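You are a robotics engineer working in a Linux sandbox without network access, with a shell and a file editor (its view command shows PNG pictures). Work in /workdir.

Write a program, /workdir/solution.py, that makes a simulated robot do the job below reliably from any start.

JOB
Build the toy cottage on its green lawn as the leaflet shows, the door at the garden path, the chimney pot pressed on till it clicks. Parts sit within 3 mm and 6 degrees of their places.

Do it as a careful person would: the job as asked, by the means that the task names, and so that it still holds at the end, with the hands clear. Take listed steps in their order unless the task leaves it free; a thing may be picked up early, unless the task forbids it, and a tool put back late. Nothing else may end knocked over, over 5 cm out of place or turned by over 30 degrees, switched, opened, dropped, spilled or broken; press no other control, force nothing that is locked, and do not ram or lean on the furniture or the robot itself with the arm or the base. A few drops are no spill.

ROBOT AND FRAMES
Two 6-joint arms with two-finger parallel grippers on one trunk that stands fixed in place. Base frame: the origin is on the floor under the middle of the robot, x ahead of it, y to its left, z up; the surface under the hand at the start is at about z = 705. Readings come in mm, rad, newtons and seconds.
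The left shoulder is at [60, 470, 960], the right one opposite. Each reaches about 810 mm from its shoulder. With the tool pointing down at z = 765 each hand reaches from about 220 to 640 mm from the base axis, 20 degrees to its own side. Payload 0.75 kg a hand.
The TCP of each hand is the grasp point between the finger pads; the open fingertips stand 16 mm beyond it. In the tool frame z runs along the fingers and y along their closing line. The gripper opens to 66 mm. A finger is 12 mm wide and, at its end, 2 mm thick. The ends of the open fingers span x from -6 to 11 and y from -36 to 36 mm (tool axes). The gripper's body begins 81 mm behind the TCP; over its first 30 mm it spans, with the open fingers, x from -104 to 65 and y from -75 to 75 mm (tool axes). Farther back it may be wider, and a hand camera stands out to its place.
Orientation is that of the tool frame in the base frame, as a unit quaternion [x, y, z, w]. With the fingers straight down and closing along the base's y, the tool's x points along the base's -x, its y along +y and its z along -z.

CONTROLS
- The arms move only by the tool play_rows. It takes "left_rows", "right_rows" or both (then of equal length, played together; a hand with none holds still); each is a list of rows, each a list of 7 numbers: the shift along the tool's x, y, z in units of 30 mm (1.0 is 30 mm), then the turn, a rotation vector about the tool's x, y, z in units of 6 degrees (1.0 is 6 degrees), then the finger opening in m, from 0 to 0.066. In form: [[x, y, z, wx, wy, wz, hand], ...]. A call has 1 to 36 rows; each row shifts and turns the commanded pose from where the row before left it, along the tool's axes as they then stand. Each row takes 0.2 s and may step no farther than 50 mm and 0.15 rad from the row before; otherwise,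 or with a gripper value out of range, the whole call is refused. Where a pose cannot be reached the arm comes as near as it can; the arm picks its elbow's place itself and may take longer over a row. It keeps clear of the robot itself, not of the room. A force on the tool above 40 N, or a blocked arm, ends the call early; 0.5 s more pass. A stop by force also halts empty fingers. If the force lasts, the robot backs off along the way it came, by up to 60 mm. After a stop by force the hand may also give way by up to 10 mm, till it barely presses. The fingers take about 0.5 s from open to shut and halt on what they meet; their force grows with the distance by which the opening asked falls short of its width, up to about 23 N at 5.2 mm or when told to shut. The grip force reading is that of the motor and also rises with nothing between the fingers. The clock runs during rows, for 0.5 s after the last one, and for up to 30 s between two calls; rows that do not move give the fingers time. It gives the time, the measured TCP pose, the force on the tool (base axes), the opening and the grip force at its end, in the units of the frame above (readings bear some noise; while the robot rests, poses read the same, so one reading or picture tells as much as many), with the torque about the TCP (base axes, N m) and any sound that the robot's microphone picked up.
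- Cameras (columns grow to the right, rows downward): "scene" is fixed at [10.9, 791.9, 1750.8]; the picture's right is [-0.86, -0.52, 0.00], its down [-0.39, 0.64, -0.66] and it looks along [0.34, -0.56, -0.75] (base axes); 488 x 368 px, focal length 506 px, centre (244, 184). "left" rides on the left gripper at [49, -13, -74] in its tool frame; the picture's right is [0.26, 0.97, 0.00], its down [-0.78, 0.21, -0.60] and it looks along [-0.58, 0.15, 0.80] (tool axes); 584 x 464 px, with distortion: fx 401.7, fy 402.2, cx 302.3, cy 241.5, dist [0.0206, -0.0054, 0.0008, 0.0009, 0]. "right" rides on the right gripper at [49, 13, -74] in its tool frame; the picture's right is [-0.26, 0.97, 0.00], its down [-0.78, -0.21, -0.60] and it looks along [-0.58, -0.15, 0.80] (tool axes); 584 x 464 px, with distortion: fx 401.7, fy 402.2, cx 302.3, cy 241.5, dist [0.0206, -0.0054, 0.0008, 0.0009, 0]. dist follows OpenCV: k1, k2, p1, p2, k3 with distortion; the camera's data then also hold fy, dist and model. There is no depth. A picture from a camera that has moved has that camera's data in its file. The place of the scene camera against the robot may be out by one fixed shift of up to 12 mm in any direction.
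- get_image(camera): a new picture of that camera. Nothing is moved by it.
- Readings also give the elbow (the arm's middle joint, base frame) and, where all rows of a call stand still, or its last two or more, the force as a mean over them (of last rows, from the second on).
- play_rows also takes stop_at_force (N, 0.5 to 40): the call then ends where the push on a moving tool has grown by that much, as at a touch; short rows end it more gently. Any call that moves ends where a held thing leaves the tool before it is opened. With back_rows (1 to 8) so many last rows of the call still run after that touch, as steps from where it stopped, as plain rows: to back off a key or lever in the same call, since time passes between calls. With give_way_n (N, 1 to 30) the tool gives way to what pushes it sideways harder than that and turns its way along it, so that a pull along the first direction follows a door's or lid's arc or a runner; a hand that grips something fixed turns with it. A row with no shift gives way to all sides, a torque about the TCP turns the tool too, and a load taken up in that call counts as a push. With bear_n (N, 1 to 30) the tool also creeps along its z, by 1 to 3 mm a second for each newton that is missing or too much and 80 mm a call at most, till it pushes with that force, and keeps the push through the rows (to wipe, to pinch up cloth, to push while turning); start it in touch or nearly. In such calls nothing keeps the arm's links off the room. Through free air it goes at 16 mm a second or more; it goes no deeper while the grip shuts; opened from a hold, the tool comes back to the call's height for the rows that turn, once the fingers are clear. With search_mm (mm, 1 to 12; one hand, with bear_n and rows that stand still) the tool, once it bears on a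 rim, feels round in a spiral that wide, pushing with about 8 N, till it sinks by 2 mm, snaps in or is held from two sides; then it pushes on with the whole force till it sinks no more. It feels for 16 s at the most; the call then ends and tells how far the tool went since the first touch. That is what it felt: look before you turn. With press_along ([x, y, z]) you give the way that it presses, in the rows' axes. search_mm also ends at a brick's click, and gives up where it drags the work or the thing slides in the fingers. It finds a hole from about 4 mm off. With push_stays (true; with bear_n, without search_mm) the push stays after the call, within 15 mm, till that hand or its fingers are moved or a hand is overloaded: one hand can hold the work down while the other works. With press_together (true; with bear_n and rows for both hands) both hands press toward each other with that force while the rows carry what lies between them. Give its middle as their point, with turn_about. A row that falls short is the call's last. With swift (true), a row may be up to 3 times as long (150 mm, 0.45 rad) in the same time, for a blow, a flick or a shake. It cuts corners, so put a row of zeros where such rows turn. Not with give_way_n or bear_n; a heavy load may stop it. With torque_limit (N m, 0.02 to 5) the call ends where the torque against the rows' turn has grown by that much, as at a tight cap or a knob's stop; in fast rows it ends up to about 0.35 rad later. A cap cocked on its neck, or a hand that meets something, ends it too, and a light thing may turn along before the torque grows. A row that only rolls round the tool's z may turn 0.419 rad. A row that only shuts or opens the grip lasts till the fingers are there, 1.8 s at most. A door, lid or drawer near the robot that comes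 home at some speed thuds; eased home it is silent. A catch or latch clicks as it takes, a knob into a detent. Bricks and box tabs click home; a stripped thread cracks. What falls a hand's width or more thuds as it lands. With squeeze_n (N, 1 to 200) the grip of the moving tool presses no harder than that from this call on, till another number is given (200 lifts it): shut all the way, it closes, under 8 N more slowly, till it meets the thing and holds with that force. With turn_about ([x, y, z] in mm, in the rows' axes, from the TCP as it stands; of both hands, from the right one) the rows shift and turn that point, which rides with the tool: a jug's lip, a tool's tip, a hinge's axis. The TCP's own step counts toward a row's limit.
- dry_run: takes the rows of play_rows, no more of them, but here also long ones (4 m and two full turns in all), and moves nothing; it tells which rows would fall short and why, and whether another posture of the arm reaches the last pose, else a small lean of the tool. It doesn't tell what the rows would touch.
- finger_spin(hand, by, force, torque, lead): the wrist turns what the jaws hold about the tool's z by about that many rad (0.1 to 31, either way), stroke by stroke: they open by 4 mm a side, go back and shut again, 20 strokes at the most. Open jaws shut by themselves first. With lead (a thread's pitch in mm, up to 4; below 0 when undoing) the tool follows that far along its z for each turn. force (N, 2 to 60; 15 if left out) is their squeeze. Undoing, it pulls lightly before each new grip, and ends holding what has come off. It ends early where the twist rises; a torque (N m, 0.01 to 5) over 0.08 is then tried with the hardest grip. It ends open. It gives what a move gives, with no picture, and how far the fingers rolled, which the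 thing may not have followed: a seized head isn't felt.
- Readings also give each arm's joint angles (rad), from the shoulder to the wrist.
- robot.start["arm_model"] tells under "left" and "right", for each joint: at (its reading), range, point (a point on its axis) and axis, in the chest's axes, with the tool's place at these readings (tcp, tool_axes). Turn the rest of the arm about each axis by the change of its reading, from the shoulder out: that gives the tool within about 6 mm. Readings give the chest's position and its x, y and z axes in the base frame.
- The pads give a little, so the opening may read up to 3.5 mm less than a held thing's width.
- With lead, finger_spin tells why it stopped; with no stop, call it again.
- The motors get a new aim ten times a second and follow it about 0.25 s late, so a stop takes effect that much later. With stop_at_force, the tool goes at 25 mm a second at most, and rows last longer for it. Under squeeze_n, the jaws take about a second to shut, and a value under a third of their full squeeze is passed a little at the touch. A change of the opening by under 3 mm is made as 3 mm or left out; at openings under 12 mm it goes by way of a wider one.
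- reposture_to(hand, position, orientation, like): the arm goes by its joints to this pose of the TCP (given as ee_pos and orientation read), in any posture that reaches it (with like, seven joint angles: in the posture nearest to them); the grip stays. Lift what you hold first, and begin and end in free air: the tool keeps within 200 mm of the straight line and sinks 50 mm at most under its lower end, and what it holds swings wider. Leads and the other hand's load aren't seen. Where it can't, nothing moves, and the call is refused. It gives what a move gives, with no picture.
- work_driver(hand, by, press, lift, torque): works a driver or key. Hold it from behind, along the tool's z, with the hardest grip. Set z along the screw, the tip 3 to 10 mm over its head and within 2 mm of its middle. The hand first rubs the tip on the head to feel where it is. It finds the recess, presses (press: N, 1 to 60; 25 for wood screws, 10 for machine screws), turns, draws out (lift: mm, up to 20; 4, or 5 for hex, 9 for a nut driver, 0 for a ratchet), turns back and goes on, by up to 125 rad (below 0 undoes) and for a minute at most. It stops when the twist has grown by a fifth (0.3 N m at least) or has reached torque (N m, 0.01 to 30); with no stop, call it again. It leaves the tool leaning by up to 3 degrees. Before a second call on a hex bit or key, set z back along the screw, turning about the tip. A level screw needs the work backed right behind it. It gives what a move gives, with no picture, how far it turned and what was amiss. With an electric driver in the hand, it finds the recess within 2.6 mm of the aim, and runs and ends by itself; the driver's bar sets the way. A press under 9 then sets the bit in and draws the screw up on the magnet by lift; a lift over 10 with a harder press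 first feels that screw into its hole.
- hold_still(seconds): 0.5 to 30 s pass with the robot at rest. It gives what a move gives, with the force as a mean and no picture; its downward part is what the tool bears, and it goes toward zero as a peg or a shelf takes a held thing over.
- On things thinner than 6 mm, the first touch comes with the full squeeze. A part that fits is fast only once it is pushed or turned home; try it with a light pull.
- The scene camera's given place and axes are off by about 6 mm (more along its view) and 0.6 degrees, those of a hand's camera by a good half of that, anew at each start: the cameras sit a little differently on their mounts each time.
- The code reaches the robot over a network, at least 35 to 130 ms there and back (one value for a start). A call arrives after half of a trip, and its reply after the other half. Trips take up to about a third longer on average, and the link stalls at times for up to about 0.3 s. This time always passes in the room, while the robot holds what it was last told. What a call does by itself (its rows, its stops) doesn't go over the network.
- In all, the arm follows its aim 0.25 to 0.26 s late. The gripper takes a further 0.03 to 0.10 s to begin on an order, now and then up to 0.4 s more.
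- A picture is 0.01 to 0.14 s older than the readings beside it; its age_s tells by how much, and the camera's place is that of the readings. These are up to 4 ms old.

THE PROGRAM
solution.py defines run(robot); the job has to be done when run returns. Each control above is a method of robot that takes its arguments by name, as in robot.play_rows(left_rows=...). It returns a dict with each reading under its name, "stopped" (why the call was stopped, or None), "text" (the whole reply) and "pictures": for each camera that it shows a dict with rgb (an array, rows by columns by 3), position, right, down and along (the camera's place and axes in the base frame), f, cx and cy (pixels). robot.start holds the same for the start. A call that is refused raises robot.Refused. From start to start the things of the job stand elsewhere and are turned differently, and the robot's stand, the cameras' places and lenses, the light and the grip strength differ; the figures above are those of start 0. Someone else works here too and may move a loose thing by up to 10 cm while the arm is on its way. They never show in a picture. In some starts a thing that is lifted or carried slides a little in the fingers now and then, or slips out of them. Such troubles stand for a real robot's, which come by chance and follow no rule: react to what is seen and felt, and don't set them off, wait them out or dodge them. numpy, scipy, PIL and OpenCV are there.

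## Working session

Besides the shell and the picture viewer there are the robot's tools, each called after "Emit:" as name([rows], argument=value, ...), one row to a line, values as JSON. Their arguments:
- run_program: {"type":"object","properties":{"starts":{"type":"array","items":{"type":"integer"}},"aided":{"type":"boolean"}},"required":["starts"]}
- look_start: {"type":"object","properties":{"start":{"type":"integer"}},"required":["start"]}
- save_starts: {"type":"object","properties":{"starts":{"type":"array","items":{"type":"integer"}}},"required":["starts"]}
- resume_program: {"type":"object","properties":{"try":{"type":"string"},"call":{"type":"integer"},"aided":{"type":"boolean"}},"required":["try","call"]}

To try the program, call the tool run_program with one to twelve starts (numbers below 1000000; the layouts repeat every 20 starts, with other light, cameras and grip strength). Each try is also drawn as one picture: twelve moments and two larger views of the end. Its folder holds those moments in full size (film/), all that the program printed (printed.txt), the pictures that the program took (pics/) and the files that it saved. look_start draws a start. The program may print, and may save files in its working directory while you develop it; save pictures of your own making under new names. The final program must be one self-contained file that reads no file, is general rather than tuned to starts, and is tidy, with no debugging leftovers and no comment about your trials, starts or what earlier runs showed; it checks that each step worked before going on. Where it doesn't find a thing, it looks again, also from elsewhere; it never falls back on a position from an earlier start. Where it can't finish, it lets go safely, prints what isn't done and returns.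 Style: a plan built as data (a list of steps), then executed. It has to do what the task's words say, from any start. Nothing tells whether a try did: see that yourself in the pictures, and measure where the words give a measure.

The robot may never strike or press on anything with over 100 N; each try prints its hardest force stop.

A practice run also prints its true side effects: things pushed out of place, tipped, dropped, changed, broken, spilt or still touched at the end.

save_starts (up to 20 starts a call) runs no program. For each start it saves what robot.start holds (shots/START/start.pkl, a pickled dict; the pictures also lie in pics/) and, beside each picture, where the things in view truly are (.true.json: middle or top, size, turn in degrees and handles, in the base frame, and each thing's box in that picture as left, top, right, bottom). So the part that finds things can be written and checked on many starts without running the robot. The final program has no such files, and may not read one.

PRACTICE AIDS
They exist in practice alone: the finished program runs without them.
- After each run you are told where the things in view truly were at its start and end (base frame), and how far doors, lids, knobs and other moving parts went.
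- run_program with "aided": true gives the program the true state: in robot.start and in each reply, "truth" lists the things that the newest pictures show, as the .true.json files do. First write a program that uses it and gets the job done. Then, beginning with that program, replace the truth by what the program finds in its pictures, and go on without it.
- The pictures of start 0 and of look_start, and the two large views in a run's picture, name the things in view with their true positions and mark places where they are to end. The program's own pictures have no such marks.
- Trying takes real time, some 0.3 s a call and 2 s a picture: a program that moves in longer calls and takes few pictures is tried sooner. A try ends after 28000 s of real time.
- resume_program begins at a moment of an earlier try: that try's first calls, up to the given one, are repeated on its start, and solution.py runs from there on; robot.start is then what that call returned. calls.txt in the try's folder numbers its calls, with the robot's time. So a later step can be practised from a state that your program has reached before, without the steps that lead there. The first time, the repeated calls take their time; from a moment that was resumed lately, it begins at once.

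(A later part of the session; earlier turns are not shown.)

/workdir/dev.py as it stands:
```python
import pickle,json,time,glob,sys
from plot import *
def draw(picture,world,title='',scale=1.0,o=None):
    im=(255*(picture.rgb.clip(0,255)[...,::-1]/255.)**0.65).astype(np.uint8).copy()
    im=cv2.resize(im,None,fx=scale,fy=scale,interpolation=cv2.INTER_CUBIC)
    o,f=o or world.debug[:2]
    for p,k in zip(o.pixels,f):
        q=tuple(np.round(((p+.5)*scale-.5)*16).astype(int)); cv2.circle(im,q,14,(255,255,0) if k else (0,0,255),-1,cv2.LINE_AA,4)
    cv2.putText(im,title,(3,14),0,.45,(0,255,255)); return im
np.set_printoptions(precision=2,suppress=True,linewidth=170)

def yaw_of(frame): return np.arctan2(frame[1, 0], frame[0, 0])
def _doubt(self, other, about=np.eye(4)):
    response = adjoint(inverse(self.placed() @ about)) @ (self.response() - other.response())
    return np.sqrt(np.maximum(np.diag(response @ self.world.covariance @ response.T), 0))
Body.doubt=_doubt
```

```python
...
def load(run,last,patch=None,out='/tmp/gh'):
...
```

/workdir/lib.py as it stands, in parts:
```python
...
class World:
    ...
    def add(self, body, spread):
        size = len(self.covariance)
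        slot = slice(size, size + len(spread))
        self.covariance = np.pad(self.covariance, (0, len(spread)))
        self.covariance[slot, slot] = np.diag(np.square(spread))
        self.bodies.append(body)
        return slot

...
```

Emit:
run_program(starts=[8011,8012,8013,8014,8015,8016,8017,8018,8019,8020])

```text
start 8011: the program ran to its end; ended at 602 s after 547 calls; force stops 0; side effects: none; picture: runs/067_start8011/film.png
truly, at the start (base frame, mm): cottage lawn middle [314.0, -53.0, 716.0], turned -100.0 degrees; grooved corner post middle [260.0, 173.0, 760.0], turned -91.0 degrees; grooved corner post middle [312.0, 171.0, 760.0], turned -91.0 degrees; grooved corner post middle [364.0, 170.0, 760.0], turned -91.0 degrees; grooved corner post middle [416.0, 169.0, 760.0], turned -91.0 degrees; cottage blue window panel middle [368.0, 310.0, 748.0], turned -91.0 degrees; cottage short side panel middle [260.0, 313.0, 748.0], turned -91.0 degrees; cottage short side panel middle [422.0, 309.0, 748.0], turned -91.0 degrees; cottage yellow door panel middle [314.0, 311.0, 748.0], turned -91.0 degrees; cottage roof middle [281.0, -311.0, 752.0], turned -96.0 degrees; chimney pot middle [332.0, -442.0, 720.0], turned 17.0 degrees; wooden play tray middle [340.0, 266.0, 716.0], turned -91.0 degrees; leaflet middle [657.0, 143.0, 838.0], turned -83.0 degrees; wooden play tray middle [322.0, -345.0, 712.0], turned -88.0 degrees; blue stacking ring middle [535.0, -220.0, 714.0], turned -90.0 degrees
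truly, at the end (base frame, mm): cottage lawn middle [314.0, -53.0, 716.0], turned -100.0 degrees; grooved corner post middle [265.0, -101.0, 761.0], turned -10.0 degrees; grooved corner post middle [284.0, 8.0, 761.0], turned -100.0 degrees; grooved corner post middle [363.0, -5.0, 760.0], turned -100.0 degrees; cottage short side panel middle [324.0, 1.0, 764.0], turned 170.0 degrees; cottage yellow door panel middle [274.0, -46.0, 764.0], turned -100.0 degrees; cottage roof middle [315.0, -53.0, 843.0], turned -100.0 degrees; chimney pot middle [315.0, -53.0, 888.0], turned 12.0 degrees; wooden play tray middle [322.0, -345.0, 712.0], turned -88.0 degrees; wooden play tray middle [340.0, 266.0, 716.0], turned -91.0 degrees; green hexagon block middle [558.0, -449.0, 724.0], turned -39.0 degrees; blue cylinder block middle [558.0, -343.0, 724.0], turned -73.0 degrees; yellow triangle block middle [585.0, -393.0, 724.0], turned -56.0 degrees; red cube block middle [580.0, -290.0, 721.0], turned -90.0 degrees; blue stacking ring middle [535.0, -220.0, 714.0], turned -90.0 degrees; glockenspiel mallet middle [462.0, -620.0, 713.0], turned -90.0 degrees
pot: the pot is not where it was
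The cottage is built.

start 8012: the program ran to its end; ended at 522 s after 484 calls; force stops 0; side effects: none; picture: runs/067_start8012/film.png
truly, at the start (base frame, mm): cottage lawn middle [473.0, 45.0, 716.0], turned 77.0 degrees; grooved corner post middle [407.0, 285.0, 760.0], turned -90.0 degrees; grooved corner post middle [459.0, 285.0, 760.0], turned -90.0 degrees; grooved corner post middle [511.0, 285.0, 760.0], turned -90.0 degrees; grooved corner post middle [563.0, 285.0, 760.0], turned -90.0 degrees; cottage blue window panel middle [512.0, 425.0, 748.0], turned -90.0 degrees; cottage short side panel middle [404.0, 425.0, 748.0], turned -90.0 degrees; cottage short side panel middle [566.0, 425.0, 748.0], turned -90.0 degrees; cottage yellow door panel middle [458.0, 425.0, 748.0], turned -90.0 degrees; cottage roof middle [519.0, -216.0, 752.0], turned -100.0 degrees; chimney pot middle [388.0, -162.0, 720.0], turned -145.0 degrees; wooden play tray middle [485.0, 380.0, 716.0], turned -90.0 degrees; wooden play tray middle [485.0, -245.0, 712.0], turned -92.0 degrees; left birch drawer middle [481.0, 94.0, 591.0], slid to 0.0 (shut 0.0, open 304.0)
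truly, at the end (base frame, mm): cottage lawn middle [473.0, 45.0, 716.0], turned 77.0 degrees; grooved corner post middle [524.0, 89.0, 761.0], turned -103.0 degrees; grooved corner post middle [446.0, 107.0, 761.0], turned -103.0 degrees; cottage short side panel middle [485.0, 98.0, 764.0], turned 167.0 degrees; cottage roof middle [472.0, 45.0, 843.0], turned -103.0 degrees; chimney pot middle [472.0, 45.0, 888.0], turned -76.0 degrees; wooden play tray middle [485.0, 380.0, 716.0], turned -90.0 degrees; wooden play tray middle [485.0, -245.0, 712.0], turned -92.0 degrees; glockenspiel mallet middle [612.0, -520.0, 713.0], turned -90.0 degrees; middle birch drawer middle [481.0, -328.0, 591.0], slid to 0.0 (shut 0.0, open 304.0)
truly, parts that move: left birch drawer slides from 0 (shut) to 304 (open) mm: 0 at the start, 0 to 0 on the way, 0 at the end; middle birch drawer slides from 0 (shut) to 304 (open) mm: 0 at the start, 0 to 0 on the way, 0 at the end; top grey drawer slides from 0 (shut) to 296 (open) mm: 0 at the start, 0 to 0 on the way, 0 at the end; middle grey drawer slides from 0 (shut) to 296 (open) mm: 0 at the start, 0 to 0 on the way, 0 at the end
The cottage is built.

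start 8013: the program ran to its end; ended at 513 s after 511 calls; force stops 0; side effects: none; picture: runs/067_start8013/film.png
truly, at the start (base frame, mm): cottage lawn middle [444.0, -18.0, 716.0], turned 2.0 degrees; grooved corner post middle [360.0, 148.0, 760.0], turned -91.0 degrees; grooved corner post middle [412.0, 147.0, 760.0], turned -91.0 degrees; grooved corner post middle [464.0, 146.0, 760.0], turned -91.0 degrees; grooved corner post middle [516.0, 145.0, 760.0], turned -91.0 degrees; cottage blue window panel middle [468.0, 286.0, 748.0], turned -91.0 degrees; cottage short side panel middle [360.0, 288.0, 748.0], turned -91.0 degrees; cottage short side panel middle [522.0, 285.0, 748.0], turned -91.0 degrees; cottage yellow door panel middle [414.0, 287.0, 748.0], turned -91.0 degrees; cottage roof middle [384.0, -239.0, 752.0], turned 104.0 degrees; wooden play tray middle [440.0, 242.0, 716.0], turned -91.0 degrees; wooden play tray middle [424.0, -279.0, 712.0], turned -91.0 degrees
truly, at the end (base frame, mm): cottage lawn middle [444.0, -18.0, 716.0], turned 2.0 degrees; grooved corner post middle [390.0, -60.0, 761.0], turned 2.0 degrees; grooved corner post middle [388.0, 20.0, 761.0], turned -88.0 degrees; grooved corner post middle [498.0, 23.0, 761.0], turned -88.0 degrees; cottage blue window panel middle [443.0, 21.0, 764.0], turned -178.0 degrees; cottage roof middle [443.0, -19.0, 843.0], turned -178.0 degrees; chimney pot middle [443.0, -19.0, 888.0], turned -108.0 degrees; wooden play tray middle [424.0, -279.0, 712.0], turned -91.0 degrees; wooden play tray middle [440.0, 241.0, 716.0], turned -91.0 degrees; middle birch drawer middle [431.0, -428.0, 591.0], slid to 0.0 (shut 0.0, open 304.0); green hexagon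 block middle [658.0, -449.0, 724.0], turned -39.0 degrees; blue cylinder block middle [658.0, -343.0, 724.0], turned -73.0 degrees; yellow triangle block middle [685.0, -393.0, 724.0], turned -56.0 degrees
truly, parts that move: middle birch drawer slides from 0 (shut) to 304 (open) mm: 0 at the start, 0 to 0 on the way, 0 at the end; left birch drawer slides from 0 (shut) to 304 (open) mm: 0 at the start, 0 to 0 on the way, 0 at the end; top grey drawer slides from 0 (shut) to 296 (open) mm: 0 at the start, 0 to 0 on the way, 0 at the end
The cottage is built.

start 8014: the program ran to its end; ended at 560 s after 552 calls; force stops 0; side effects: none; picture: runs/067_start8014/film.png
truly, at the start (base frame, mm): cottage lawn middle [353.0, -23.0, 716.0], turned -79.0 degrees; grooved corner post middle [299.0, 211.0, 760.0], turned -96.0 degrees; grooved corner post middle [351.0, 206.0, 760.0], turned -96.0 degrees; grooved corner post middle [403.0, 201.0, 760.0], turned -96.0 degrees; grooved corner post middle [454.0, 196.0, 760.0], turned -96.0 degrees; cottage blue window panel middle [417.0, 340.0, 748.0], turned -96.0 degrees; cottage short side panel middle [309.0, 350.0, 748.0], turned -96.0 degrees; cottage short side panel middle [471.0, 335.0, 748.0], turned -96.0 degrees; cottage yellow door panel middle [363.0, 345.0, 748.0], turned -96.0 degrees; cottage roof middle [425.0, -302.0, 752.0], turned -2.0 degrees; chimney pot middle [315.0, -350.0, 720.0], turned 99.0 degrees; wooden play tray middle [386.0, 298.0, 716.0], turned -96.0 degrees; leaflet middle [655.0, 121.0, 838.0], turned -92.0 degrees; wooden play tray middle [401.0, -301.0, 712.0], turned -89.0 degrees; left birch drawer middle [381.0, -6.0, 591.0], slid to 0.0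 (shut 0.0, open 304.0); blue stacking ring middle [585.0, -220.0, 714.0], turned -90.0 degrees
truly, at the end (base frame, mm): cottage lawn middle [353.0, -23.0, 716.0], turned -79.0 degrees; grooved corner post middle [403.0, -69.0, 761.0], turned 11.0 degrees; grooved corner post middle [303.0, 24.0, 761.0], turned -79.0 degrees; grooved corner post middle [382.0, 39.0, 761.0], turned -79.0 degrees; cottage blue window panel middle [393.0, -15.0, 764.0], turned -79.0 degrees; cottage short side panel middle [342.0, 31.0, 764.0], turned -169.0 degrees; cottage roof middle [353.0, -22.0, 843.0], turned 101.0 degrees; chimney pot middle [353.0, -22.0, 888.0], turned 168.0 degrees; wooden play tray middle [402.0, -301.0, 712.0], turned -89.0 degrees; wooden play tray middle [386.0, 298.0, 716.0], turned -95.0 degrees; green hexagon block middle [608.0, -449.0, 724.0], turned -39.0 degrees; blue cylinder block middle [608.0, -343.0, 724.0], turned -73.0 degrees; yellow triangle block middle [635.0, -393.0, 724.0], turned -56.0 degrees; middle birch drawer middle [381.0, -428.0, 591.0], slid to 0.0 (shut 0.0, open 304.0); red cube block middle [630.0, -290.0, 721.0], turned -90.0 degrees; blue stacking ring middle [585.0, -220.0, 714.0], turned -90.0 degrees
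truly, parts that move: left birch drawer slides from 0 (shut) to 304 (open) mm: 0 at the start, 0 to 0 on the way, 0 at the end; top grey drawer slides from 0 (shut) to 296 (open) mm: 0 at the start, 0 to 0 on the way, 0 at the end; middle birch drawer slides from 0 (shut) to 304 (open) mm: 0 at the start, 0 to 0 on the way, 0 at the end; shape sorter lid turns from 0 (shut) to 115 (open) degrees: -0 at the start, -0 to -0 on the way, -0 at the end
roof: the roof has not gone in
The cottage is built.

start 8015: the program ran to its end; ended at 31 s after 33 calls; force stops 0; side effects: none; picture: runs/067_start8015/film.png
truly, at the start (base frame, mm): cottage lawn middle [443.0, 81.0, 716.0], turned -89.0 degrees; grooved corner post middle [363.0, 262.0, 760.0], turned -91.0 degrees; grooved corner post middle [415.0, 261.0, 760.0], turned -91.0 degrees; grooved corner post middle [467.0, 260.0, 760.0], turned -91.0 degrees; grooved corner post middle [519.0, 259.0, 760.0], turned -91.0 degrees; cottage blue window panel middle [471.0, 400.0, 748.0], turned -91.0 degrees; cottage short side panel middle [363.0, 402.0, 748.0], turned -91.0 degrees; cottage short side panel middle [525.0, 399.0, 748.0], turned -91.0 degrees; cottage yellow door panel middle [417.0, 401.0, 748.0], turned -91.0 degrees; cottage roof middle [470.0, -282.0, 752.0], turned 179.0 degrees; chimney pot middle [379.0, -387.0, 714.0], turned 142.0 degrees; wooden play tray middle [435.0, -200.0, 712.0], turned -90.0 degrees; wooden play tray middle [443.0, 355.0, 716.0], turned -91.0 degrees; blue stacking ring middle [635.0, -120.0, 714.0], turned -90.0 degrees; left birch drawer middle [431.0, 94.0, 591.0], slid to 0.0 (shut 0.0, open 304.0); leaflet middle [729.0, 239.0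, 838.0], turned -82.0 degrees
truly, at the end (base frame, mm): cottage lawn middle [443.0, 81.0, 716.0], turned -89.0 degrees; grooved corner post middle [363.0, 262.0, 760.0], turned -91.0 degrees; grooved corner post middle [415.0, 261.0, 760.0], turned -91.0 degrees; grooved corner post middle [467.0, 260.0, 760.0], turned -91.0 degrees; grooved corner post middle [519.0, 259.0, 760.0], turned -91.0 degrees; cottage blue window panel middle [471.0, 400.0, 748.0], turned -91.0 degrees; cottage short side panel middle [363.0, 402.0, 748.0], turned -91.0 degrees; cottage short side panel middle [525.0, 399.0, 748.0], turned -91.0 degrees; cottage yellow door panel middle [417.0, 401.0, 748.0], turned -91.0 degrees; cottage roof middle [470.0, -282.0, 752.0], turned 179.0 degrees; chimney pot middle [379.0, -387.0, 714.0], turned 142.0 degrees; wooden play tray middle [443.0, 355.0, 716.0], turned -91.0 degrees; wooden play tray middle [435.0, -200.0, 712.0], turned -90.0 degrees; glockenspiel mallet middle [562.0, -520.0, 713.0], turned -90.0 degrees; green hexagon block middle [658.0, -349.0, 724.0], turned -39.0 degrees; middle birch drawer middle [431.0, -328.0, 591.0], slid to 0.0 (shut 0.0, open 304.0)
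truly, parts that move: left birch drawer slides from 0 (shut) to 304 (open) mm: 0 at the start, 0 to 0 on the way, 0 at the end; middle birch drawer slides from 0 (shut) to 304 (open) mm: 0 at the start, 0 to 0 on the way, 0 at the end
Gave up: the rack is nowhere to be seen.
Not done: find the rack; find the roof; find the lawn; stand post 1 in a socket; stand post 2 in a socket; stand post 3 in a socket; stand post 4 in a socket; slide in the back wall; slide in one side wall; slide in the other side wall; slide in the door at the path; set the roof on; find the chimney pot; set the pot on the chimney; press the pot on till it clicks; check the cottage

start 8016: the program ran to its end; ended at 540 s after 500 calls; force stops 0; side effects: none; picture: runs/067_start8016/film.png
truly, at the start (base frame, mm): cottage lawn middle [422.0, 45.0, 716.0], turned -179.0 degrees; grooved corner post middle [290.0, 251.0, 760.0], turned -100.0 degrees; grooved corner post middle [341.0, 242.0, 760.0], turned -100.0 degrees; grooved corner post middle [392.0, 232.0, 760.0], turned -100.0 degrees; grooved corner post middle [443.0, 223.0, 760.0], turned -100.0 degrees; cottage blue window panel middle [418.0, 370.0, 748.0], turned -100.0 degrees; cottage short side panel middle [312.0, 389.0, 748.0], turned -100.0 degrees; cottage short side panel middle [472.0, 360.0, 748.0], turned -100.0 degrees; cottage yellow door panel middle [365.0, 379.0, 748.0], turned -100.0 degrees; cottage roof middle [362.0, -209.0, 752.0], turned -33.0 degrees; wooden play tray middle [384.0, 330.0, 716.0], turned -100.0 degrees; wooden play tray middle [385.0, -250.0, 712.0], turned -90.0 degrees; left birch drawer middle [381.0, 44.0, 591.0], slid to 0.0 (shut 0.0, open 304.0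); blue stacking ring middle [585.0, -170.0, 714.0], turned -90.0 degrees; leaflet middle [701.0, 201.0, 838.0], turned -99.0 degrees; top grey drawer middle [374.0, 486.0, 567.0], slid to 0.0 (shut 0.0, open 296.0)
truly, at the end (base frame, mm): cottage lawn middle [422.0, 45.0, 716.0], turned -179.0 degrees; grooved corner post middle [367.0, 3.0, 761.0], turned -89.0 degrees; grooved corner post middle [476.0, 86.0, 761.0], turned -89.0 degrees; grooved corner post middle [365.0, 84.0, 761.0], turned -89.0 degrees; cottage yellow door panel middle [420.0, 85.0, 764.0], turned -179.0 degrees; cottage roof middle [421.0, 46.0, 843.0], turned -179.0 degrees; chimney pot middle [421.0, 46.0, 888.0], turned -85.0 degrees; wooden play tray middle [381.0, 331.0, 716.0], turned -101.0 degrees; wooden play tray middle [385.0, -250.0, 712.0], turned -90.0 degrees; green hexagon block middle [608.0, -399.0, 724.0], turned -39.0 degrees; glockenspiel mallet middle [512.0, -570.0, 713.0], turned -90.0 degrees; blue cylinder block middle [608.0, -293.0, 724.0], turned -73.0 degrees; yellow triangle block middle [635.0, -343.0, 724.0], turned -56.0 degrees; middle birch drawer middle [381.0, -378.0, 591.0], slid to 0.0 (shut 0.0, open 304.0); toy glockenspiel middle [600.0, -570.0, 718.0], turned -90.0 degrees; red cube block middle [630.0, -240.0, 721.0], turned -90.0 degrees
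truly, parts that move: left birch drawer slides from 0 (shut) to 304 (open) mm: 0 at the start, 0 to 0 on the way, 0 at the end; top grey drawer slides from 0 (shut) to 296 (open) mm: 0 at the start, 0 to 0 on the way, 0 at the end; middle birch drawer slides from 0 (shut) to 304 (open) mm: 0 at the start, 0 to 0 on the way, 0 at the end
The cottage is built.

start 8017: the program ran to its end; ended at 667 s after 671 calls; force stops 0; side effects: none; picture: runs/067_start8017/film.png
truly, at the start (base frame, mm): cottage lawn middle [498.0, 21.0, 716.0], turned 20.0 degrees; grooved corner post middle [409.0, 245.0, 760.0], turned -93.0 degrees; grooved corner post middle [461.0, 242.0, 760.0], turned -93.0 degrees; grooved corner post middle [513.0, 240.0, 760.0], turned -93.0 degrees; grooved corner post middle [565.0, 237.0, 760.0], turned -93.0 degrees; cottage blue window panel middle [521.0, 379.0, 748.0], turned -93.0 degrees; cottage short side panel middle [413.0, 385.0, 748.0], turned -93.0 degrees; cottage short side panel middle [575.0, 377.0, 748.0], turned -93.0 degrees; cottage yellow door panel middle [467.0, 382.0, 748.0], turned -93.0 degrees; cottage roof middle [522.0, -257.0, 752.0], turned -78.0 degrees; chimney pot middle [398.0, -301.0, 720.0], turned 60.0 degrees; wooden play tray middle [492.0, 336.0, 716.0], turned -93.0 degrees; wooden play tray middle [501.0, -281.0, 712.0], turned -92.0 degrees; left birch drawer middle [481.0, 44.0, 591.0], slid to 0.0 (shut 0.0, open 304.0)
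truly, at the end (base frame, mm): cottage lawn middle [498.0, 21.0, 716.0], turned 20.0 degrees; grooved corner post middle [460.0, -35.0, 761.0], turned 21.0 degrees; grooved corner post middle [433.0, 40.0, 760.0], turned -70.0 degrees; cottage short side panel middle [446.0, 2.0, 764.0], turned -70.0 degrees; cottage roof middle [499.0, 22.0, 843.0], turned 21.0 degrees; chimney pot middle [499.0, 22.0, 888.0], turned -99.0 degrees; wooden play tray middle [492.0, 336.0, 716.0], turned -93.0 degrees; wooden play tray middle [502.0, -281.0, 712.0], turned -92.0 degrees
truly, parts that move: left birch drawer slides from 0 (shut) to 304 (open) mm: 0 at the start, 0 to 0 on the way, 0 at the end; top grey drawer slides from 0 (shut) to 296 (open) mm: 0 at the start, 0 to 0 on the way, 0 at the end
white panel: the white panel has missed a groove
yellow panel: the yellow panel has missed a groove
yellow panel: the yellow panel has missed a groove
The cottage is built.

start 8018: the program ran to its end; ended at 483 s after 481 calls; force stops 0; side effects: none; picture: runs/067_start8018/film.png
truly, at the start (base frame, mm): cottage lawn middle [343.0, 46.0, 716.0], turned 103.0 degrees; grooved corner post middle [308.0, 233.0, 760.0], turned -91.0 degrees; grooved corner post middle [360.0, 232.0, 760.0], turned -91.0 degrees; grooved corner post middle [412.0, 231.0, 760.0], turned -91.0 degrees; grooved corner post middle [464.0, 231.0, 760.0], turned -91.0 degrees; cottage blue window panel middle [414.0, 371.0, 748.0], turned -91.0 degrees; cottage short side panel middle [306.0, 373.0, 748.0], turned -91.0 degrees; cottage short side panel middle [468.0, 371.0, 748.0], turned -91.0 degrees; cottage yellow door panel middle [360.0, 372.0,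 748.0], turned -91.0 degrees; cottage roof middle [368.0, -201.0, 752.0], turned -18.0 degrees; chimney pot middle [326.0, -352.0, 723.0], turned -93.0 degrees; wooden play tray middle [387.0, 327.0, 716.0], turned -91.0 degrees; left birch drawer middle [381.0, 44.0, 591.0], slid to 0.0 (shut 0.0, open 304.0); wooden play tray middle [391.0, -256.0, 712.0], turned -93.0 degrees; blue stacking ring middle [585.0, -170.0, 714.0], turned -90.0 degrees; leaflet middle [665.0, 199.0, 838.0], turned -85.0 degrees
truly, at the end (base frame, mm): cottage lawn middle [343.0, 46.0, 716.0], turned 103.0 degrees; grooved corner post middle [395.0, 2.0, 761.0], turned -77.0 degrees; grooved corner post middle [292.0, 91.0, 761.0], turned -77.0 degrees; grooved corner post middle [370.0, 109.0, 761.0], turned -77.0 degrees; cottage short side panel middle [331.0, 100.0, 764.0], turned -167.0 degrees; cottage yellow door panel middle [383.0, 56.0, 764.0], turned -77.0 degrees; cottage roof middle [345.0, 47.0, 843.0], turned -77.0 degrees; chimney pot middle [345.0, 47.0, 888.0], turned 67.0 degrees; wooden play tray middle [387.0, 327.0, 716.0], turned -91.0 degrees; wooden play tray middle [391.0, -256.0, 712.0], turned -93.0 degrees; green hexagon block middle [608.0, -399.0, 724.0], turned -39.0 degrees; glockenspiel mallet middle [512.0, -570.0, 713.0], turned -90.0 degrees; blue cylinder block middle [608.0, -293.0, 724.0], turned -73.0 degrees; yellow triangle block middle [635.0, -343.0, 724.0], turned -56.0 degrees; toy glockenspiel middle [600.0, -570.0, 718.0], turned -90.0 degrees; middle birch drawer middle [381.0, -378.0, 591.0], slid to 0.0 (shut 0.0, open 304.0)
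truly, parts that move: left birch drawer slides from 0 (shut) to 304 (open) mm: 0 at the start, 0 to 0 on the way, 0 at the end; top grey drawer slides from 0 (shut) to 296 (open) mm: 0 at the start, 0 to 0 on the way, 0 at the end; middle birch drawer slides from 0 (shut) to 304 (open) mm: 0 at the start, 0 to 0 on the way, 0 at the end
The cottage is built.

start 8019: the program ran to its end; ended at 488 s after 477 calls; force stops 0; side effects: none; picture: runs/067_start8019/film.png
truly, at the start (base frame, mm): cottage lawn middle [417.0, 46.0, 716.0], turned -90.0 degrees; grooved corner post middle [307.0, 235.0, 760.0], turned -90.0 degrees; grooved corner post middle [359.0, 235.0, 760.0], turned -90.0 degrees; grooved corner post middle [411.0, 235.0, 760.0], turned -90.0 degrees; grooved corner post middle [463.0, 235.0, 760.0], turned -90.0 degrees; cottage blue window panel middle [412.0, 375.0, 748.0], turned -90.0 degrees; cottage short side panel middle [304.0, 375.0, 748.0], turned -90.0 degrees; cottage short side panel middle [466.0, 375.0, 748.0], turned -90.0 degrees; cottage yellow door panel middle [358.0, 375.0, 748.0], turned -90.0 degrees; cottage roof middle [381.0, -278.0, 752.0], turned 156.0 degrees; chimney pot middle [317.0, -399.0, 720.0], turned 60.0 degrees; wooden play tray middle [385.0, 330.0, 716.0], turned -90.0 degrees; wooden play tray middle [394.0, -276.0, 712.0], turned -94.0 degrees; blue stacking ring middle [585.0, -170.0, 714.0], turned -90.0 degrees; leaflet middle [686.0, 175.0, 838.0], turned -97.0 degrees; top grey drawer middle [374.0, 486.0, 567.0], slid to 0.0 (shut 0.0, open 296.0)
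truly, at the end (base frame, mm): cottage lawn middle [417.0, 46.0, 716.0], turned -90.0 degrees; grooved corner post middle [377.0, -9.0, 761.0], turned -90.0 degrees; grooved corner post middle [457.0, 101.0, 761.0], turned -90.0 degrees; grooved corner post middle [377.0, 101.0, 761.0], turned -90.0 degrees; cottage short side panel middle [417.0, 101.0, 764.0], turned 180.0 degrees; cottage yellow door panel middle [376.0, 45.0, 764.0], turned -90.0 degrees; cottage roof middle [417.0, 45.0, 843.0], turned 90.0 degrees; chimney pot middle [417.0, 45.0, 888.0], turned -71.0 degrees; wooden play tray middle [384.0, 330.0, 716.0], turned -90.0 degrees; wooden play tray middle [395.0, -276.0, 712.0], turned -94.0 degrees; green hexagon block middle [608.0, -399.0, 724.0], turned -39.0 degrees; glockenspiel mallet middle [512.0, -570.0, 713.0], turned -90.0 degrees; blue cylinder block middle [608.0, -293.0, 724.0], turned -73.0 degrees; yellow triangle block middle [635.0, -343.0, 724.0], turned -56.0 degrees; middle birch drawer middle [381.0, -378.0, 591.0], slid to 0.0 (shut 0.0, open 304.0); toy glockenspiel middle [600.0, -570.0, 718.0], turned -90.0 degrees
truly, parts that move: top grey drawer slides from 0 (shut) to 296 (open) mm: 0 at the start, 0 to 0 on the way, 0 at the end; left birch drawer slides from 0 (shut) to 304 (open) mm: 0 at the start, 0 to 0 on the way, 0 at the end; middle birch drawer slides from 0 (shut) to 304 (open) mm: 0 at the start, 0 to 0 on the way, 0 at the end
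The cottage is built.

start 8020: the program ran to its end; ended at 583 s after 547 calls; force stops 0; side effects: none; picture: runs/067_start8020/film.png
truly, at the start (base frame, mm): cottage lawn middle [441.0, -9.0, 716.0], turned -101.0 degrees; grooved corner post middle [355.0, 195.0, 760.0], turned -91.0 degrees; grooved corner post middle [407.0, 194.0, 760.0], turned -91.0 degrees; grooved corner post middle [459.0, 193.0, 760.0], turned -91.0 degrees; grooved corner post middle [511.0, 192.0, 760.0], turned -91.0 degrees; cottage blue window panel middle [463.0, 333.0, 748.0], turned -91.0 degrees; cottage short side panel middle [355.0, 335.0, 748.0], turned -91.0 degrees; cottage short side panel middle [517.0, 332.0, 748.0], turned -91.0 degrees; cottage yellow door panel middle [409.0, 334.0, 748.0], turned -91.0 degrees; cottage roof middle [459.0, -287.0, 752.0], turned -74.0 degrees; chimney pot middle [421.0, -431.0, 720.0], turned -79.0 degrees; wooden play tray middle [435.0, 289.0, 716.0], turned -91.0 degrees; wooden play tray middle [440.0, -313.0, 712.0], turned -88.0 degrees; left birch drawer middle [431.0, -6.0, 591.0], slid to 0.0 (shut 0.0, open 304.0); leaflet middle [729.0, 148.0, 838.0], turned -90.0 degrees
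truly, at the end (base frame, mm): cottage lawn middle [441.0, -9.0, 716.0], turned -101.0 degrees; grooved corner post middle [392.0, -56.0, 761.0], turned -11.0 degrees; grooved corner post middle [491.0, 37.0, 761.0], turned -101.0 degrees; grooved corner post middle [413.0, 53.0, 761.0], turned -101.0 degrees; cottage short side panel middle [452.0, 45.0, 764.0], turned 169.0 degrees; cottage yellow door panel middle [403.0, -1.0, 764.0], turned -101.0 degrees; cottage roof middle [441.0, -8.0, 843.0], turned -101.0 degrees; chimney pot middle [441.0, -8.0, 888.0], turned -93.0 degrees; wooden play tray middle [440.0, -313.0, 712.0], turned -88.0 degrees; wooden play tray middle [434.0, 289.0, 716.0], turned -91.0 degrees; green hexagon block middle [658.0, -449.0, 724.0], turned -39.0 degrees; blue cylinder block middle [658.0, -343.0, 724.0], turned -73.0 degrees; middle birch drawer middle [431.0, -428.0, 591.0], slid to 0.0 (shut 0.0, open 304.0); yellow triangle block middle [685.0, -393.0, 724.0], turned -56.0 degrees; glockenspiel mallet middle [562.0, -620.0, 713.0], turned -90.0 degrees; blue stacking ring middle [635.0, -220.0, 714.0], turned -90.0 degrees
truly, parts that move: left birch drawer slides from 0 (shut) to 304 (open) mm: 0 at the start, 0 to 0 on the way, 0 at the end; top grey drawer slides from 0 (shut) to 296 (open) mm: 0 at the start, 0 to 0 on the way, 0 at the end; middle birch drawer slides from 0 (shut) to 304 (open) mm: 0 at the start, 0 to 0 on the way, 0 at the end
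post: the post has not gone in
The cottage is built.
```

```bash
cd /workdir && ls runs/067_start8015/pics | head -50; cat runs/067_start8015/calls.txt | cut -c1-150 | head -40; cat ghost.py; cat tracing.py
```

```text
000_left.json
000_left.png
000_right.json
000_right.png
000_scene.json
000_scene.png
002_left.json
002_left.png
004_left.json
004_left.png
006_left.json
006_left.png
009_left.json
009_left.png
011_left.json
011_left.png
015_left.json
015_left.png
017_left.json
017_left.png
019_right.json
019_right.png
022_right.json
022_right.png
024_right.json
024_right.png
026_right.json
026_right.png
028_right.json
028_right.png
031_right.json
031_right.png
033_right.json
033_right.png
035_right.json
035_right.png
1 1.5 s reposture_to
2 1.6 s get_image
3 2.7 s reposture_to
4 2.8 s get_image
5 4.4 s reposture_to
6 4.4 s get_image
7 6.3 s reposture_to
8 6.4 s get_image
9 8.1 s reposture_to
10 8.1 s get_image
11 10.4 s reposture_to
12 12.3 s reposture_to
13 12.3 s get_image
14 14.3 s reposture_to
15 14.4 s get_image
16 17.0 s reposture_to
17 17.1 s get_image
18 18.5 s reposture_to
19 18.6 s get_image
20 20.0 s reposture_to
21 20.0 s get_image
22 21.4 s reposture_to
23 21.4 s get_image
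24 22.9 s reposture_to
25 23.0 s get_image
26 24.4 s reposture_to
27 24.4 s get_image
28 25.9 s reposture_to
29 26.0 s get_image
30 27.5 s reposture_to
31 27.5 s get_image
32 29.1 s reposture_to
33 31.4 s reposture_to
"""Runs the estimator of the current sources over the pictures of a try made by a final build."""
import pickle,glob,json,sys,os,numpy as np
from PIL import Image
class Stop(BaseException): pass
def load(run,last,patch=None,out='/tmp/gh'):
    d=os.path.abspath(sorted(glob.glob('/workdir/runs/%s*'%run))[0]); n=int(d.split('start')[-1])
    src=''.join(open(f).read() for f in sorted(glob.glob('/workdir/src/*.py')))+open('/workdir/dev.py').read().replace('from plot import *','')
    os.makedirs(out,exist_ok=True); G={}; exec(compile(src,'lib','exec'),G)
    pics=sorted(p for p in glob.glob(d+'/pics/*.json') if '/000_' not in p and 'true' not in p)
    S=dict(p=0,n=0,num=0); G['S']=S
    G['note']=print; G['tw']=lambda t: np.r_[t[:3],t[3:]/G['DEG']]
    class Robot:
        class Refused(Exception): pass
        start=pickle.load(open(f'/workdir/shots/{n}/start.pkl','rb'))
    Rig,Arm,World=G['Rig'],G['Arm'],G['World']
    def steer(s,arm,goals): arm.take_in(goals[-1]); arm.aim=goals[-1]
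    def command(s,arm,aim): arm.take_in(aim-arm.lags(aim).mean(0)); arm.aim=aim
    def grip(s,arm,opening,newtons=200):
        arm.asked=float(opening); new=opening if opening else (arm.held.width if arm.held else arm.opening-12)-(1.1 if newtons>10 else 0.2)
        for way,f in zip((1,-1),arm.fingers): f.local=G['shift'](y=way*(new-arm.opening)/2)@f.local
        arm.opening=new
    def shoot(s,arm):
        f=pics[S['p']]; S['num']=int(os.path.basename(f).split('_')[0])
        if S['num']>last: raise Stop()
        assert arm.name in os.path.basename(f),(f,arm.name)
        S['p']+=1; dd=json.load(open(f)); dd['rgb']=np.array(Image.open(f[:-4]+'png').convert('RGB'))
        arm.picture=arm.develop(dd); new=arm.chain.nearest(arm.picture.given@G['inverse'](arm.mounts[0]),arm.angles)
        jump=G['gap'](arm.chain.tool(new),arm.chain.tool(arm.angles))
        if jump[0]>6: print('   JUMP',S['num'],jump)
        arm.take_in(new); return arm.picture
    Rig.steer,Rig.command,Rig.grip,Rig.shoot=steer,command,grip,shoot
    Rig.play=lambda *a,**k: None
    _m=World.match
    def match(s,picture,camera,bodies,*a,**k):
        s.debug=None; r=_m(s,picture,camera,bodies,*a,**k); S['n']+=1
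        txt=' '.join('%s %.2f/%d'%(b.name,m.share,m.count) for b,m in r.items() if m.count>2)
        print('  match d%03d pic %d'%(S['n'],S['num']),camera.parent.name,txt)
        if s.debug: G['cv2'].imwrite(out+'/d%03d.jpg'%S['n'],G['draw'](picture,s,'%d %s'%(S['n'],txt)),[1,92])
        return r
    World.match=match
    return Robot(),G
if __name__=='__main__':
    rb,G=load(sys.argv[1],int(sys.argv[2]),out='/tmp/gh_'+sys.argv[1][-4:])
    try: G['run'](rb)
    except Stop: pass
# ---- development tracing
TR={'raw':[],'n':0,'steer':[],'calls':0,'truth':None,'log':open('trace.txt','w'),'t0':time.process_time()}
def say(*a): print(*a,file=TR['log'],flush=True)
note=say
def tw(t): return np.r_[t[:3],t[3:]/DEG]
_match=World.match
def match(self,picture,camera,bodies,*a,**k):
    before=[b.placed() for b in bodies]; self.debug=None
    r=_match(self,picture,camera,bodies,*a,**k); TR['n']+=1
    txt=' '.join('%s %.2f/%d'%(b.name,m.share,m.count) for b,m in r.items() if m.count>2)
    say('  match d%03d call %d'%(TR['n'],TR['calls']),camera.parent.name,txt)
    if self.debug and not TR.get('quiet'): cv2.imwrite('d%03d.jpg'%TR['n'],draw(picture,self,'%d %s'%(TR['n'],txt)),[1,90])
    return r
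World.match=match
class Spy:
    def __init__(s,robot,rig): s.r=robot; s.rig=rig; s.Refused=robot.Refused; s.start=robot.start
    def __getattr__(s,control):
        def f(**k):
            try: r=getattr(s.r,control)(**k)
            except Exception as e: say('  REFUSED',control,str(e)[:100],k.get('hand'),np.round(k.get('position',0)),np.array(k.get('like',0))); raise
            if control=='get_image': return r
            TR['calls']+=1; TR['raw'].append((control,k,{a:b for a,b in r.items() if a not in ('pictures','truth','text')},[(a.aim,a.chain.own(r[a.name+'_joint angles'])) for a in s.rig.arms]))
            extra=[l for l in r['text'].split('\n') if l.strip() and 'joints allow' not in l and not l.startswith(('head pan','left_','right_','clock','chest','truth','left joints','right joints'))]
            if r['stopped'] or extra: say('  call',TR['calls'],control,'stopped',r['stopped'],str(extra)[:400])
            return r
        return f
_init=Rig.__init__
def init(self,robot): _init(self,robot); self.robot=Spy(robot,self)
Rig.__init__=init
_shoot=Rig.shoot
def shoot(self,arm):
    TR['calls']+=1; p=_shoot(self,arm); TR['raw'].append(('shoot',arm.name,p.given,[(a.aim,a.angles) for a in self.arms])); return p
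Rig.shoot=shoot
_steer=Rig.steer
def steer(self,arm,goals,*a,**k):
    a0,aim0=arm.angles,arm.aim; r=_steer(self,arm,goals,*a,**k); TR['steer'].append((arm.name,a0,aim0,goals[-1],arm.aim,arm.angles,arm.load,len(goals),arm.force)); return r
Rig.steer=steer
def truth(robot,name):
    return [t for t in robot.start['truth'] if name in t['name']]
def true_pose(t,dz=0): return pose((t['centre'][0],t['centre'][1],t['foot_top_z'][0]+dz),about_z(t['yaw']*DEG))
def finish(): pickle.dump(TR['raw'],open('raw.pkl','wb')); pickle.dump(TR['steer'],open('steer.pkl','wb')); say('cpu',time.process_time()-TR['t0'])
_look=Scout.look
TR['col']=[]
def look(self,*arms,without=()):
    _look(self,*arms,without=without)
    for k,arm in enumerate(arms):
        bodies=list(self.views[arm]); o=self.world.outline(arm.picture,arm.camera,bodies,without)
        TR['col'].append(dict(call=TR['calls']-len(arms)+k+1,arm=arm.name,tint=arm.picture.tint,o={a:np.float32(b) if b.dtype==float else b for a,b in o._asdict().items() if a!='per_twist'},names=[b.name for b in bodies],held=[b.root() in self.rig.arms for b in bodies],m=[tuple(self.views[arm][b]) for b in bodies]))
Scout.look=look
_finish=finish
def finish(): pickle.dump(TR['col'],open('col.pkl','wb')); _finish()
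```

View /workdir/runs/067_start8015/film.png

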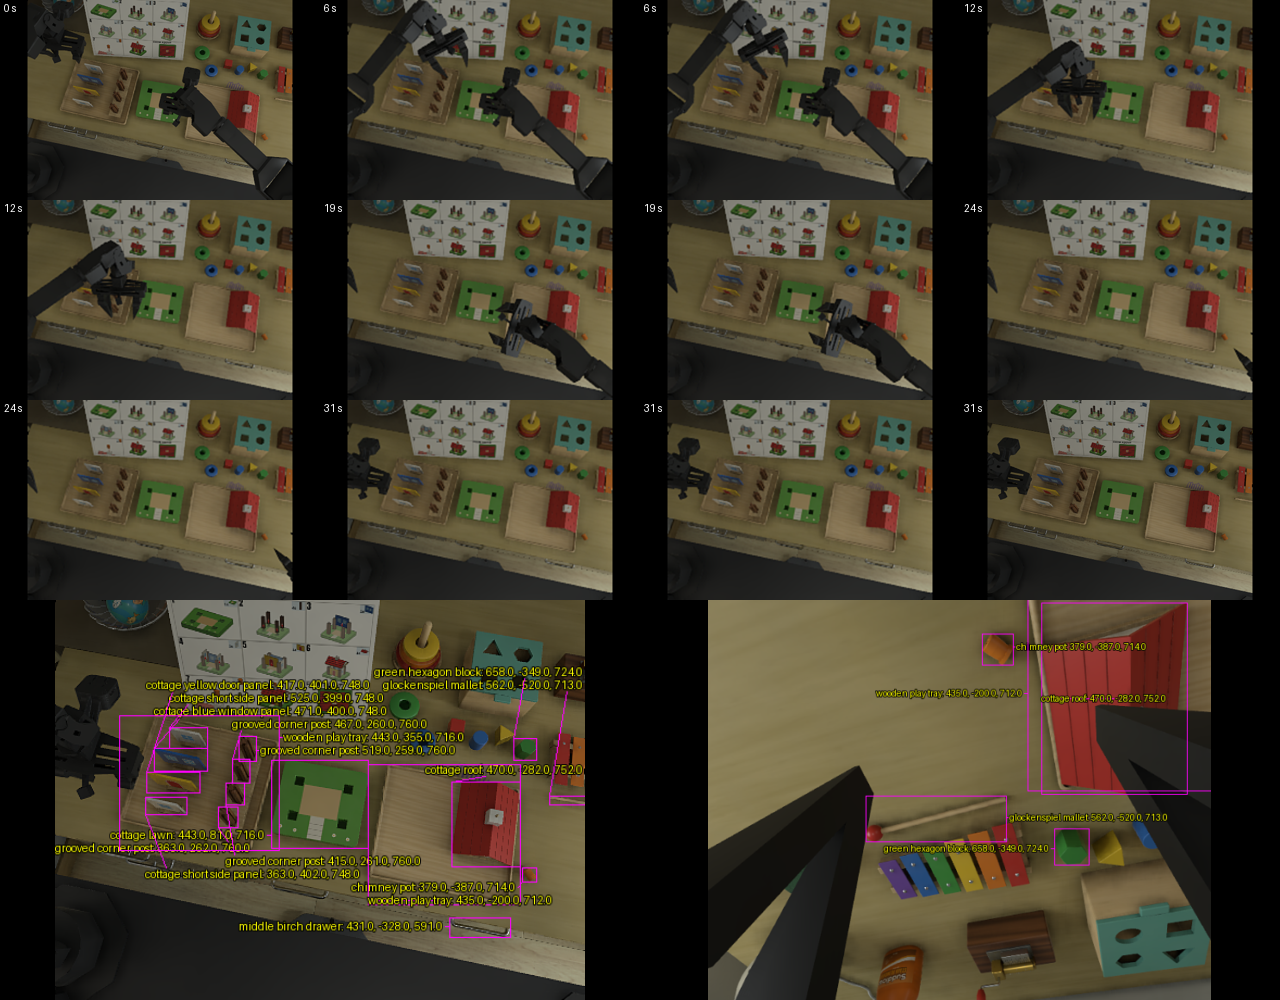

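Emit:
save_starts(starts=[8015])

```text
shots/8015: start.pkl, pics/000_scene.true.json, pics/000_right.true.json, pics/000_left.true.json
```

```bash
cd /workdir && timeout 500 python3 ghost.py 067_start8015 17 2>&1 | cut -c1-200 | head -60; python3 - <<'EOF'
from PIL import Image
import glob
fs=sorted(glob.glob('/workdir/runs/067_start8015/pics/*_left.png'))[:6]
W=Image.new('RGB',(584*3,464*2))
for i,f in enumerate(fs): W.paste(Image.open(f).convert('RGB'),(584*(i%3),464*(i//3)))
W.save('/workdir/v/m1.png')
EOF
```

```text
  match d001 pic 0 left finger 0.00/69 finger 0.00/73
  match d002 pic 0 right finger 1.00/69 finger 1.00/75
===== find the rack
   JUMP 2 (np.float64(6.723573935761781), np.float64(0.032734283951686795))
  match d003 pic 2 left finger 0.00/69 finger 0.03/73
  match d004 pic 4 left finger 0.00/69 finger 0.04/73
  match d005 pic 6 left finger 0.00/69 finger 0.01/73
   JUMP 9 (np.float64(7.427944484834274), np.float64(0.01886916430814202))
  match d006 pic 9 left finger 0.00/69 finger 0.01/73
   JUMP 11 (np.float64(8.68607744748229), np.float64(0.015622212175827772))
  match d007 pic 11 left finger 0.00/69 finger 0.05/73
   JUMP 15 (np.float64(9.99640628468185), np.float64(0.022911169624672045))
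  match d008 pic 15 left finger 0.00/69 finger 0.00/73
  match d009 pic 17 left finger 0.00/69 finger 0.01/73
```

View /workdir/v/m1.png

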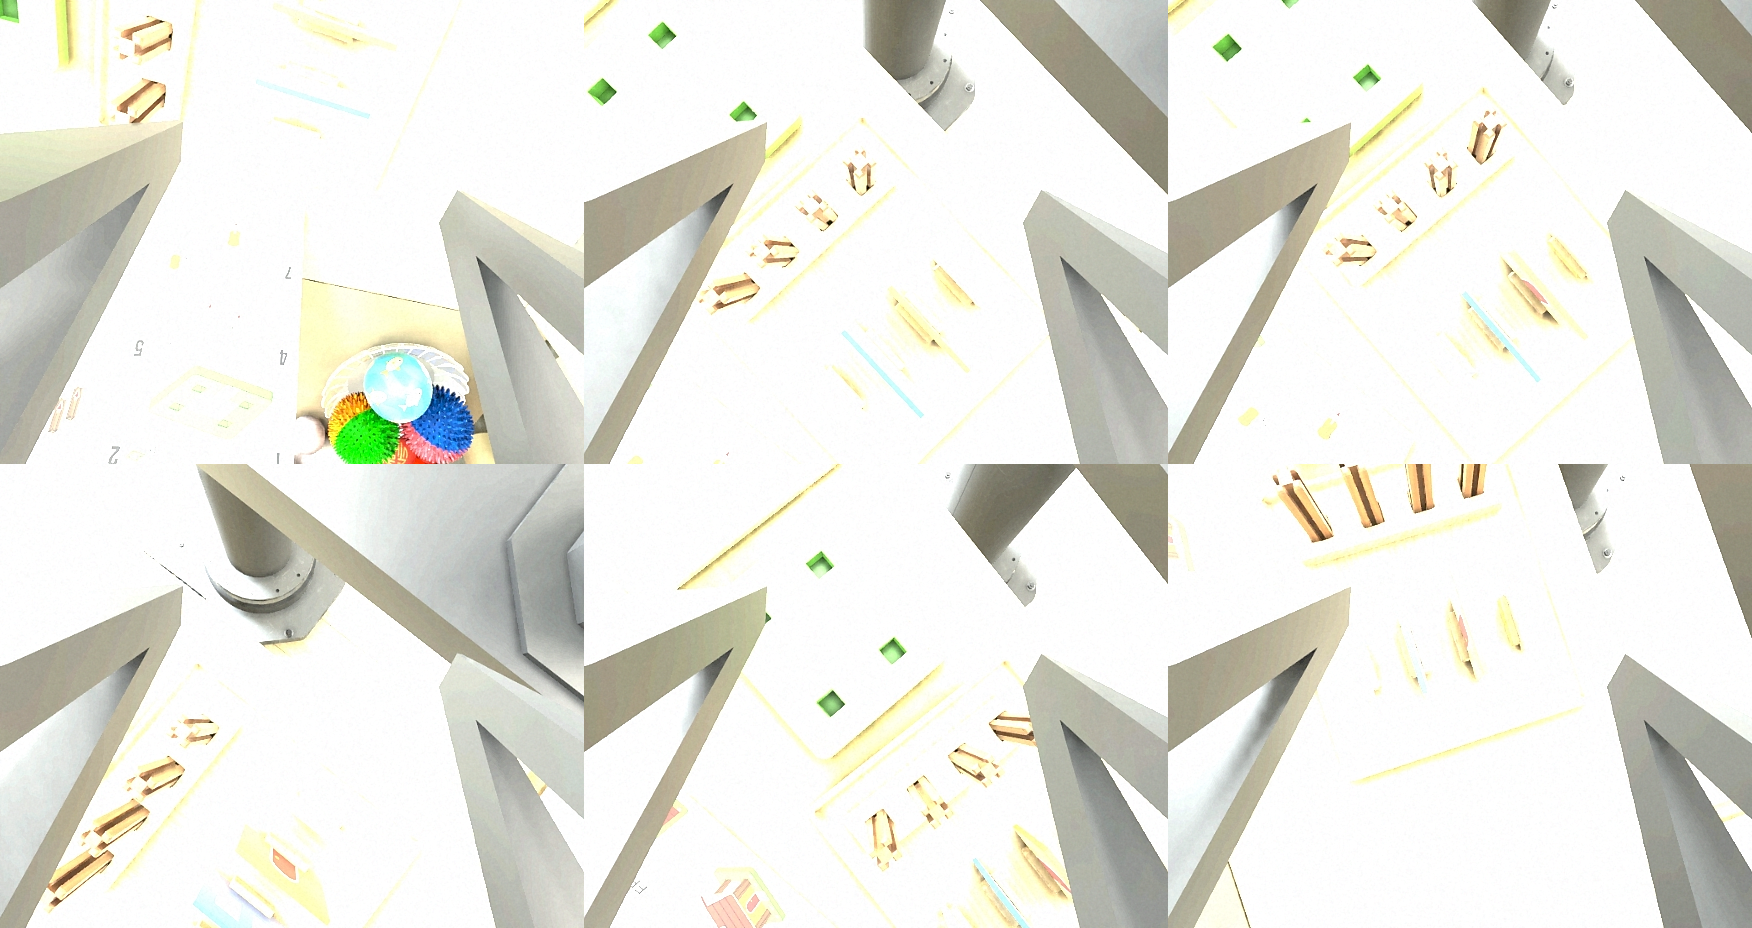

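```bash
cd /workdir && python3 - <<'EOF'
from PIL import Image
import glob, numpy as np, json
rows=[]
seen=set()
for d in sorted(glob.glob('shots/*'))+sorted(glob.glob('runs/*')):
    n=d.split('start')[-1].split('/')[-1]
    if n in seen and n!='8015': continue
    r=[]
    for c in ('left','right','scene'):
        try: a=np.array(Image.open(f'{d}/pics/000_{c}.png').convert('RGB'))
        except Exception: break
        r+= [np.median(a), (a.max(2)>=250).mean()]
    if len(r)==6: rows.append((d,r)); seen.add(n)
print(len(rows))
R=np.array([r for _,r in rows])
print(np.percentile(R,[0,1,5,50,95,99,100],axis=0).round(2))
for d,r in sorted(rows,key=lambda x:-max(x[1][1],x[1][3]))[:12]: print(d,np.round(r,2))
for d,r in sorted(rows,key=lambda x:min(x[1][0],x[1][2]))[:5]: print(d,np.round(r,2))
print(json.load(open('runs/067_start8015/pics/002_left.json')))
for f in sorted(glob.glob('runs/067_start8015/pics/*.png')):
    a=np.array(Image.open(f).convert('RGB')); print(f[-14:],np.median(a),(a.max(2)>=250).mean().round(2))
W=Image.new('RGB',(584*3,464))
for i,c in enumerate(('left','right','scene')): W.paste(Image.open(f'shots/8015/pics/000_{c}.png').convert('RGB'),(584*i,0))
W.save('v/m1.png')
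EOF
```

```text
182
[[4.3000e+01 0.0000e+00 5.3000e+01 0.0000e+00 3.9000e+01 0.0000e+00]
 [4.6000e+01 0.0000e+00 5.4810e+01 0.0000e+00 4.0620e+01 0.0000e+00]
 [4.7000e+01 0.0000e+00 5.7050e+01 0.0000e+00 4.4000e+01 0.0000e+00]
 [5.7000e+01 0.0000e+00 6.8000e+01 0.0000e+00 5.7000e+01 0.0000e+00]
 [6.9950e+01 0.0000e+00 7.8000e+01 0.0000e+00 7.1950e+01 0.0000e+00]
 [1.1468e+02 1.4000e-01 8.2380e+01 0.0000e+00 8.7570e+01 0.0000e+00]
 [2.5400e+02 7.2000e-01 8.8000e+01 0.0000e+00 1.0200e+02 1.2000e-01]]
shots/8015 [254.     0.72  68.     0.    60.     0.  ]
runs/067_start8015 [254.     0.72  68.     0.    60.     0.  ]
runs/043_start5171 [69.  0. 64.  0. 50.  0.]
runs/027_start47 [54.  0. 88.  0. 62.  0.]
runs/067_start8017 [59.  0. 82.  0. 68.  0.]
shots/17 [70.  0. 67.  0. 48.  0.]
runs/059_start6018 [53.  0. 66.  0. 47.  0.]
runs/063_start7011 [58.  0. 70.  0. 49.  0.]
shots/7009 [76.  0. 73.  0. 70.  0.]
runs/023_start22 [47.  0. 76.  0. 54.  0.]
runs/024_start30 [63.  0. 78.  0. 57.  0.]
runs/028_start50 [61.  0. 84.  0. 52.  0.]
runs/039_start204 [43.  0. 70.  0. 54.  0.]
shots/7001 [46.  0. 58.  0. 48.  0.]
runs/059_start6014 [46.  0. 63.  0. 39.  0.]
shots/18 [47.  0. 65.  0. 51.  0.]
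shots/2 [47.  0. 60.  0. 64.  0.]
{'position': [398.8, 319.2, 1126.8], 'right': [-0.7232, 0.6906, -0.0055], 'down': [0.6905, 0.7233, 0.0054], 'along': [0.0078, 0.0001, -1.0], 'f': 401.7, 'cx': 302.3, 'cy': 241.5, 'fy': 402.2, 'dist': [0.0206, -0.0054, 0.0008, 0.0009, 0], 'model': 'radial', 'age_s': 0.037}
s/000_left.png 254.0 0.72
/000_right.png 68.0 0.0
/000_scene.png 60.0 0.0
s/002_left.png 254.0 0.69
s/004_left.png 254.0 0.77
s/006_left.png 252.0 0.55
s/009_left.png 254.0 0.75
s/011_left.png 254.0 0.76
s/015_left.png 252.0 0.57
s/017_left.png 253.0 0.6
/019_right.png 65.0 0.0
/022_right.png 51.0 0.0
/024_right.png 67.0 0.0
/026_right.png 55.0 0.0
/028_right.png 81.0 0.0
/031_right.png 74.0 0.0
/033_right.png 79.0 0.0
/035_right.png 75.0 0.0
```

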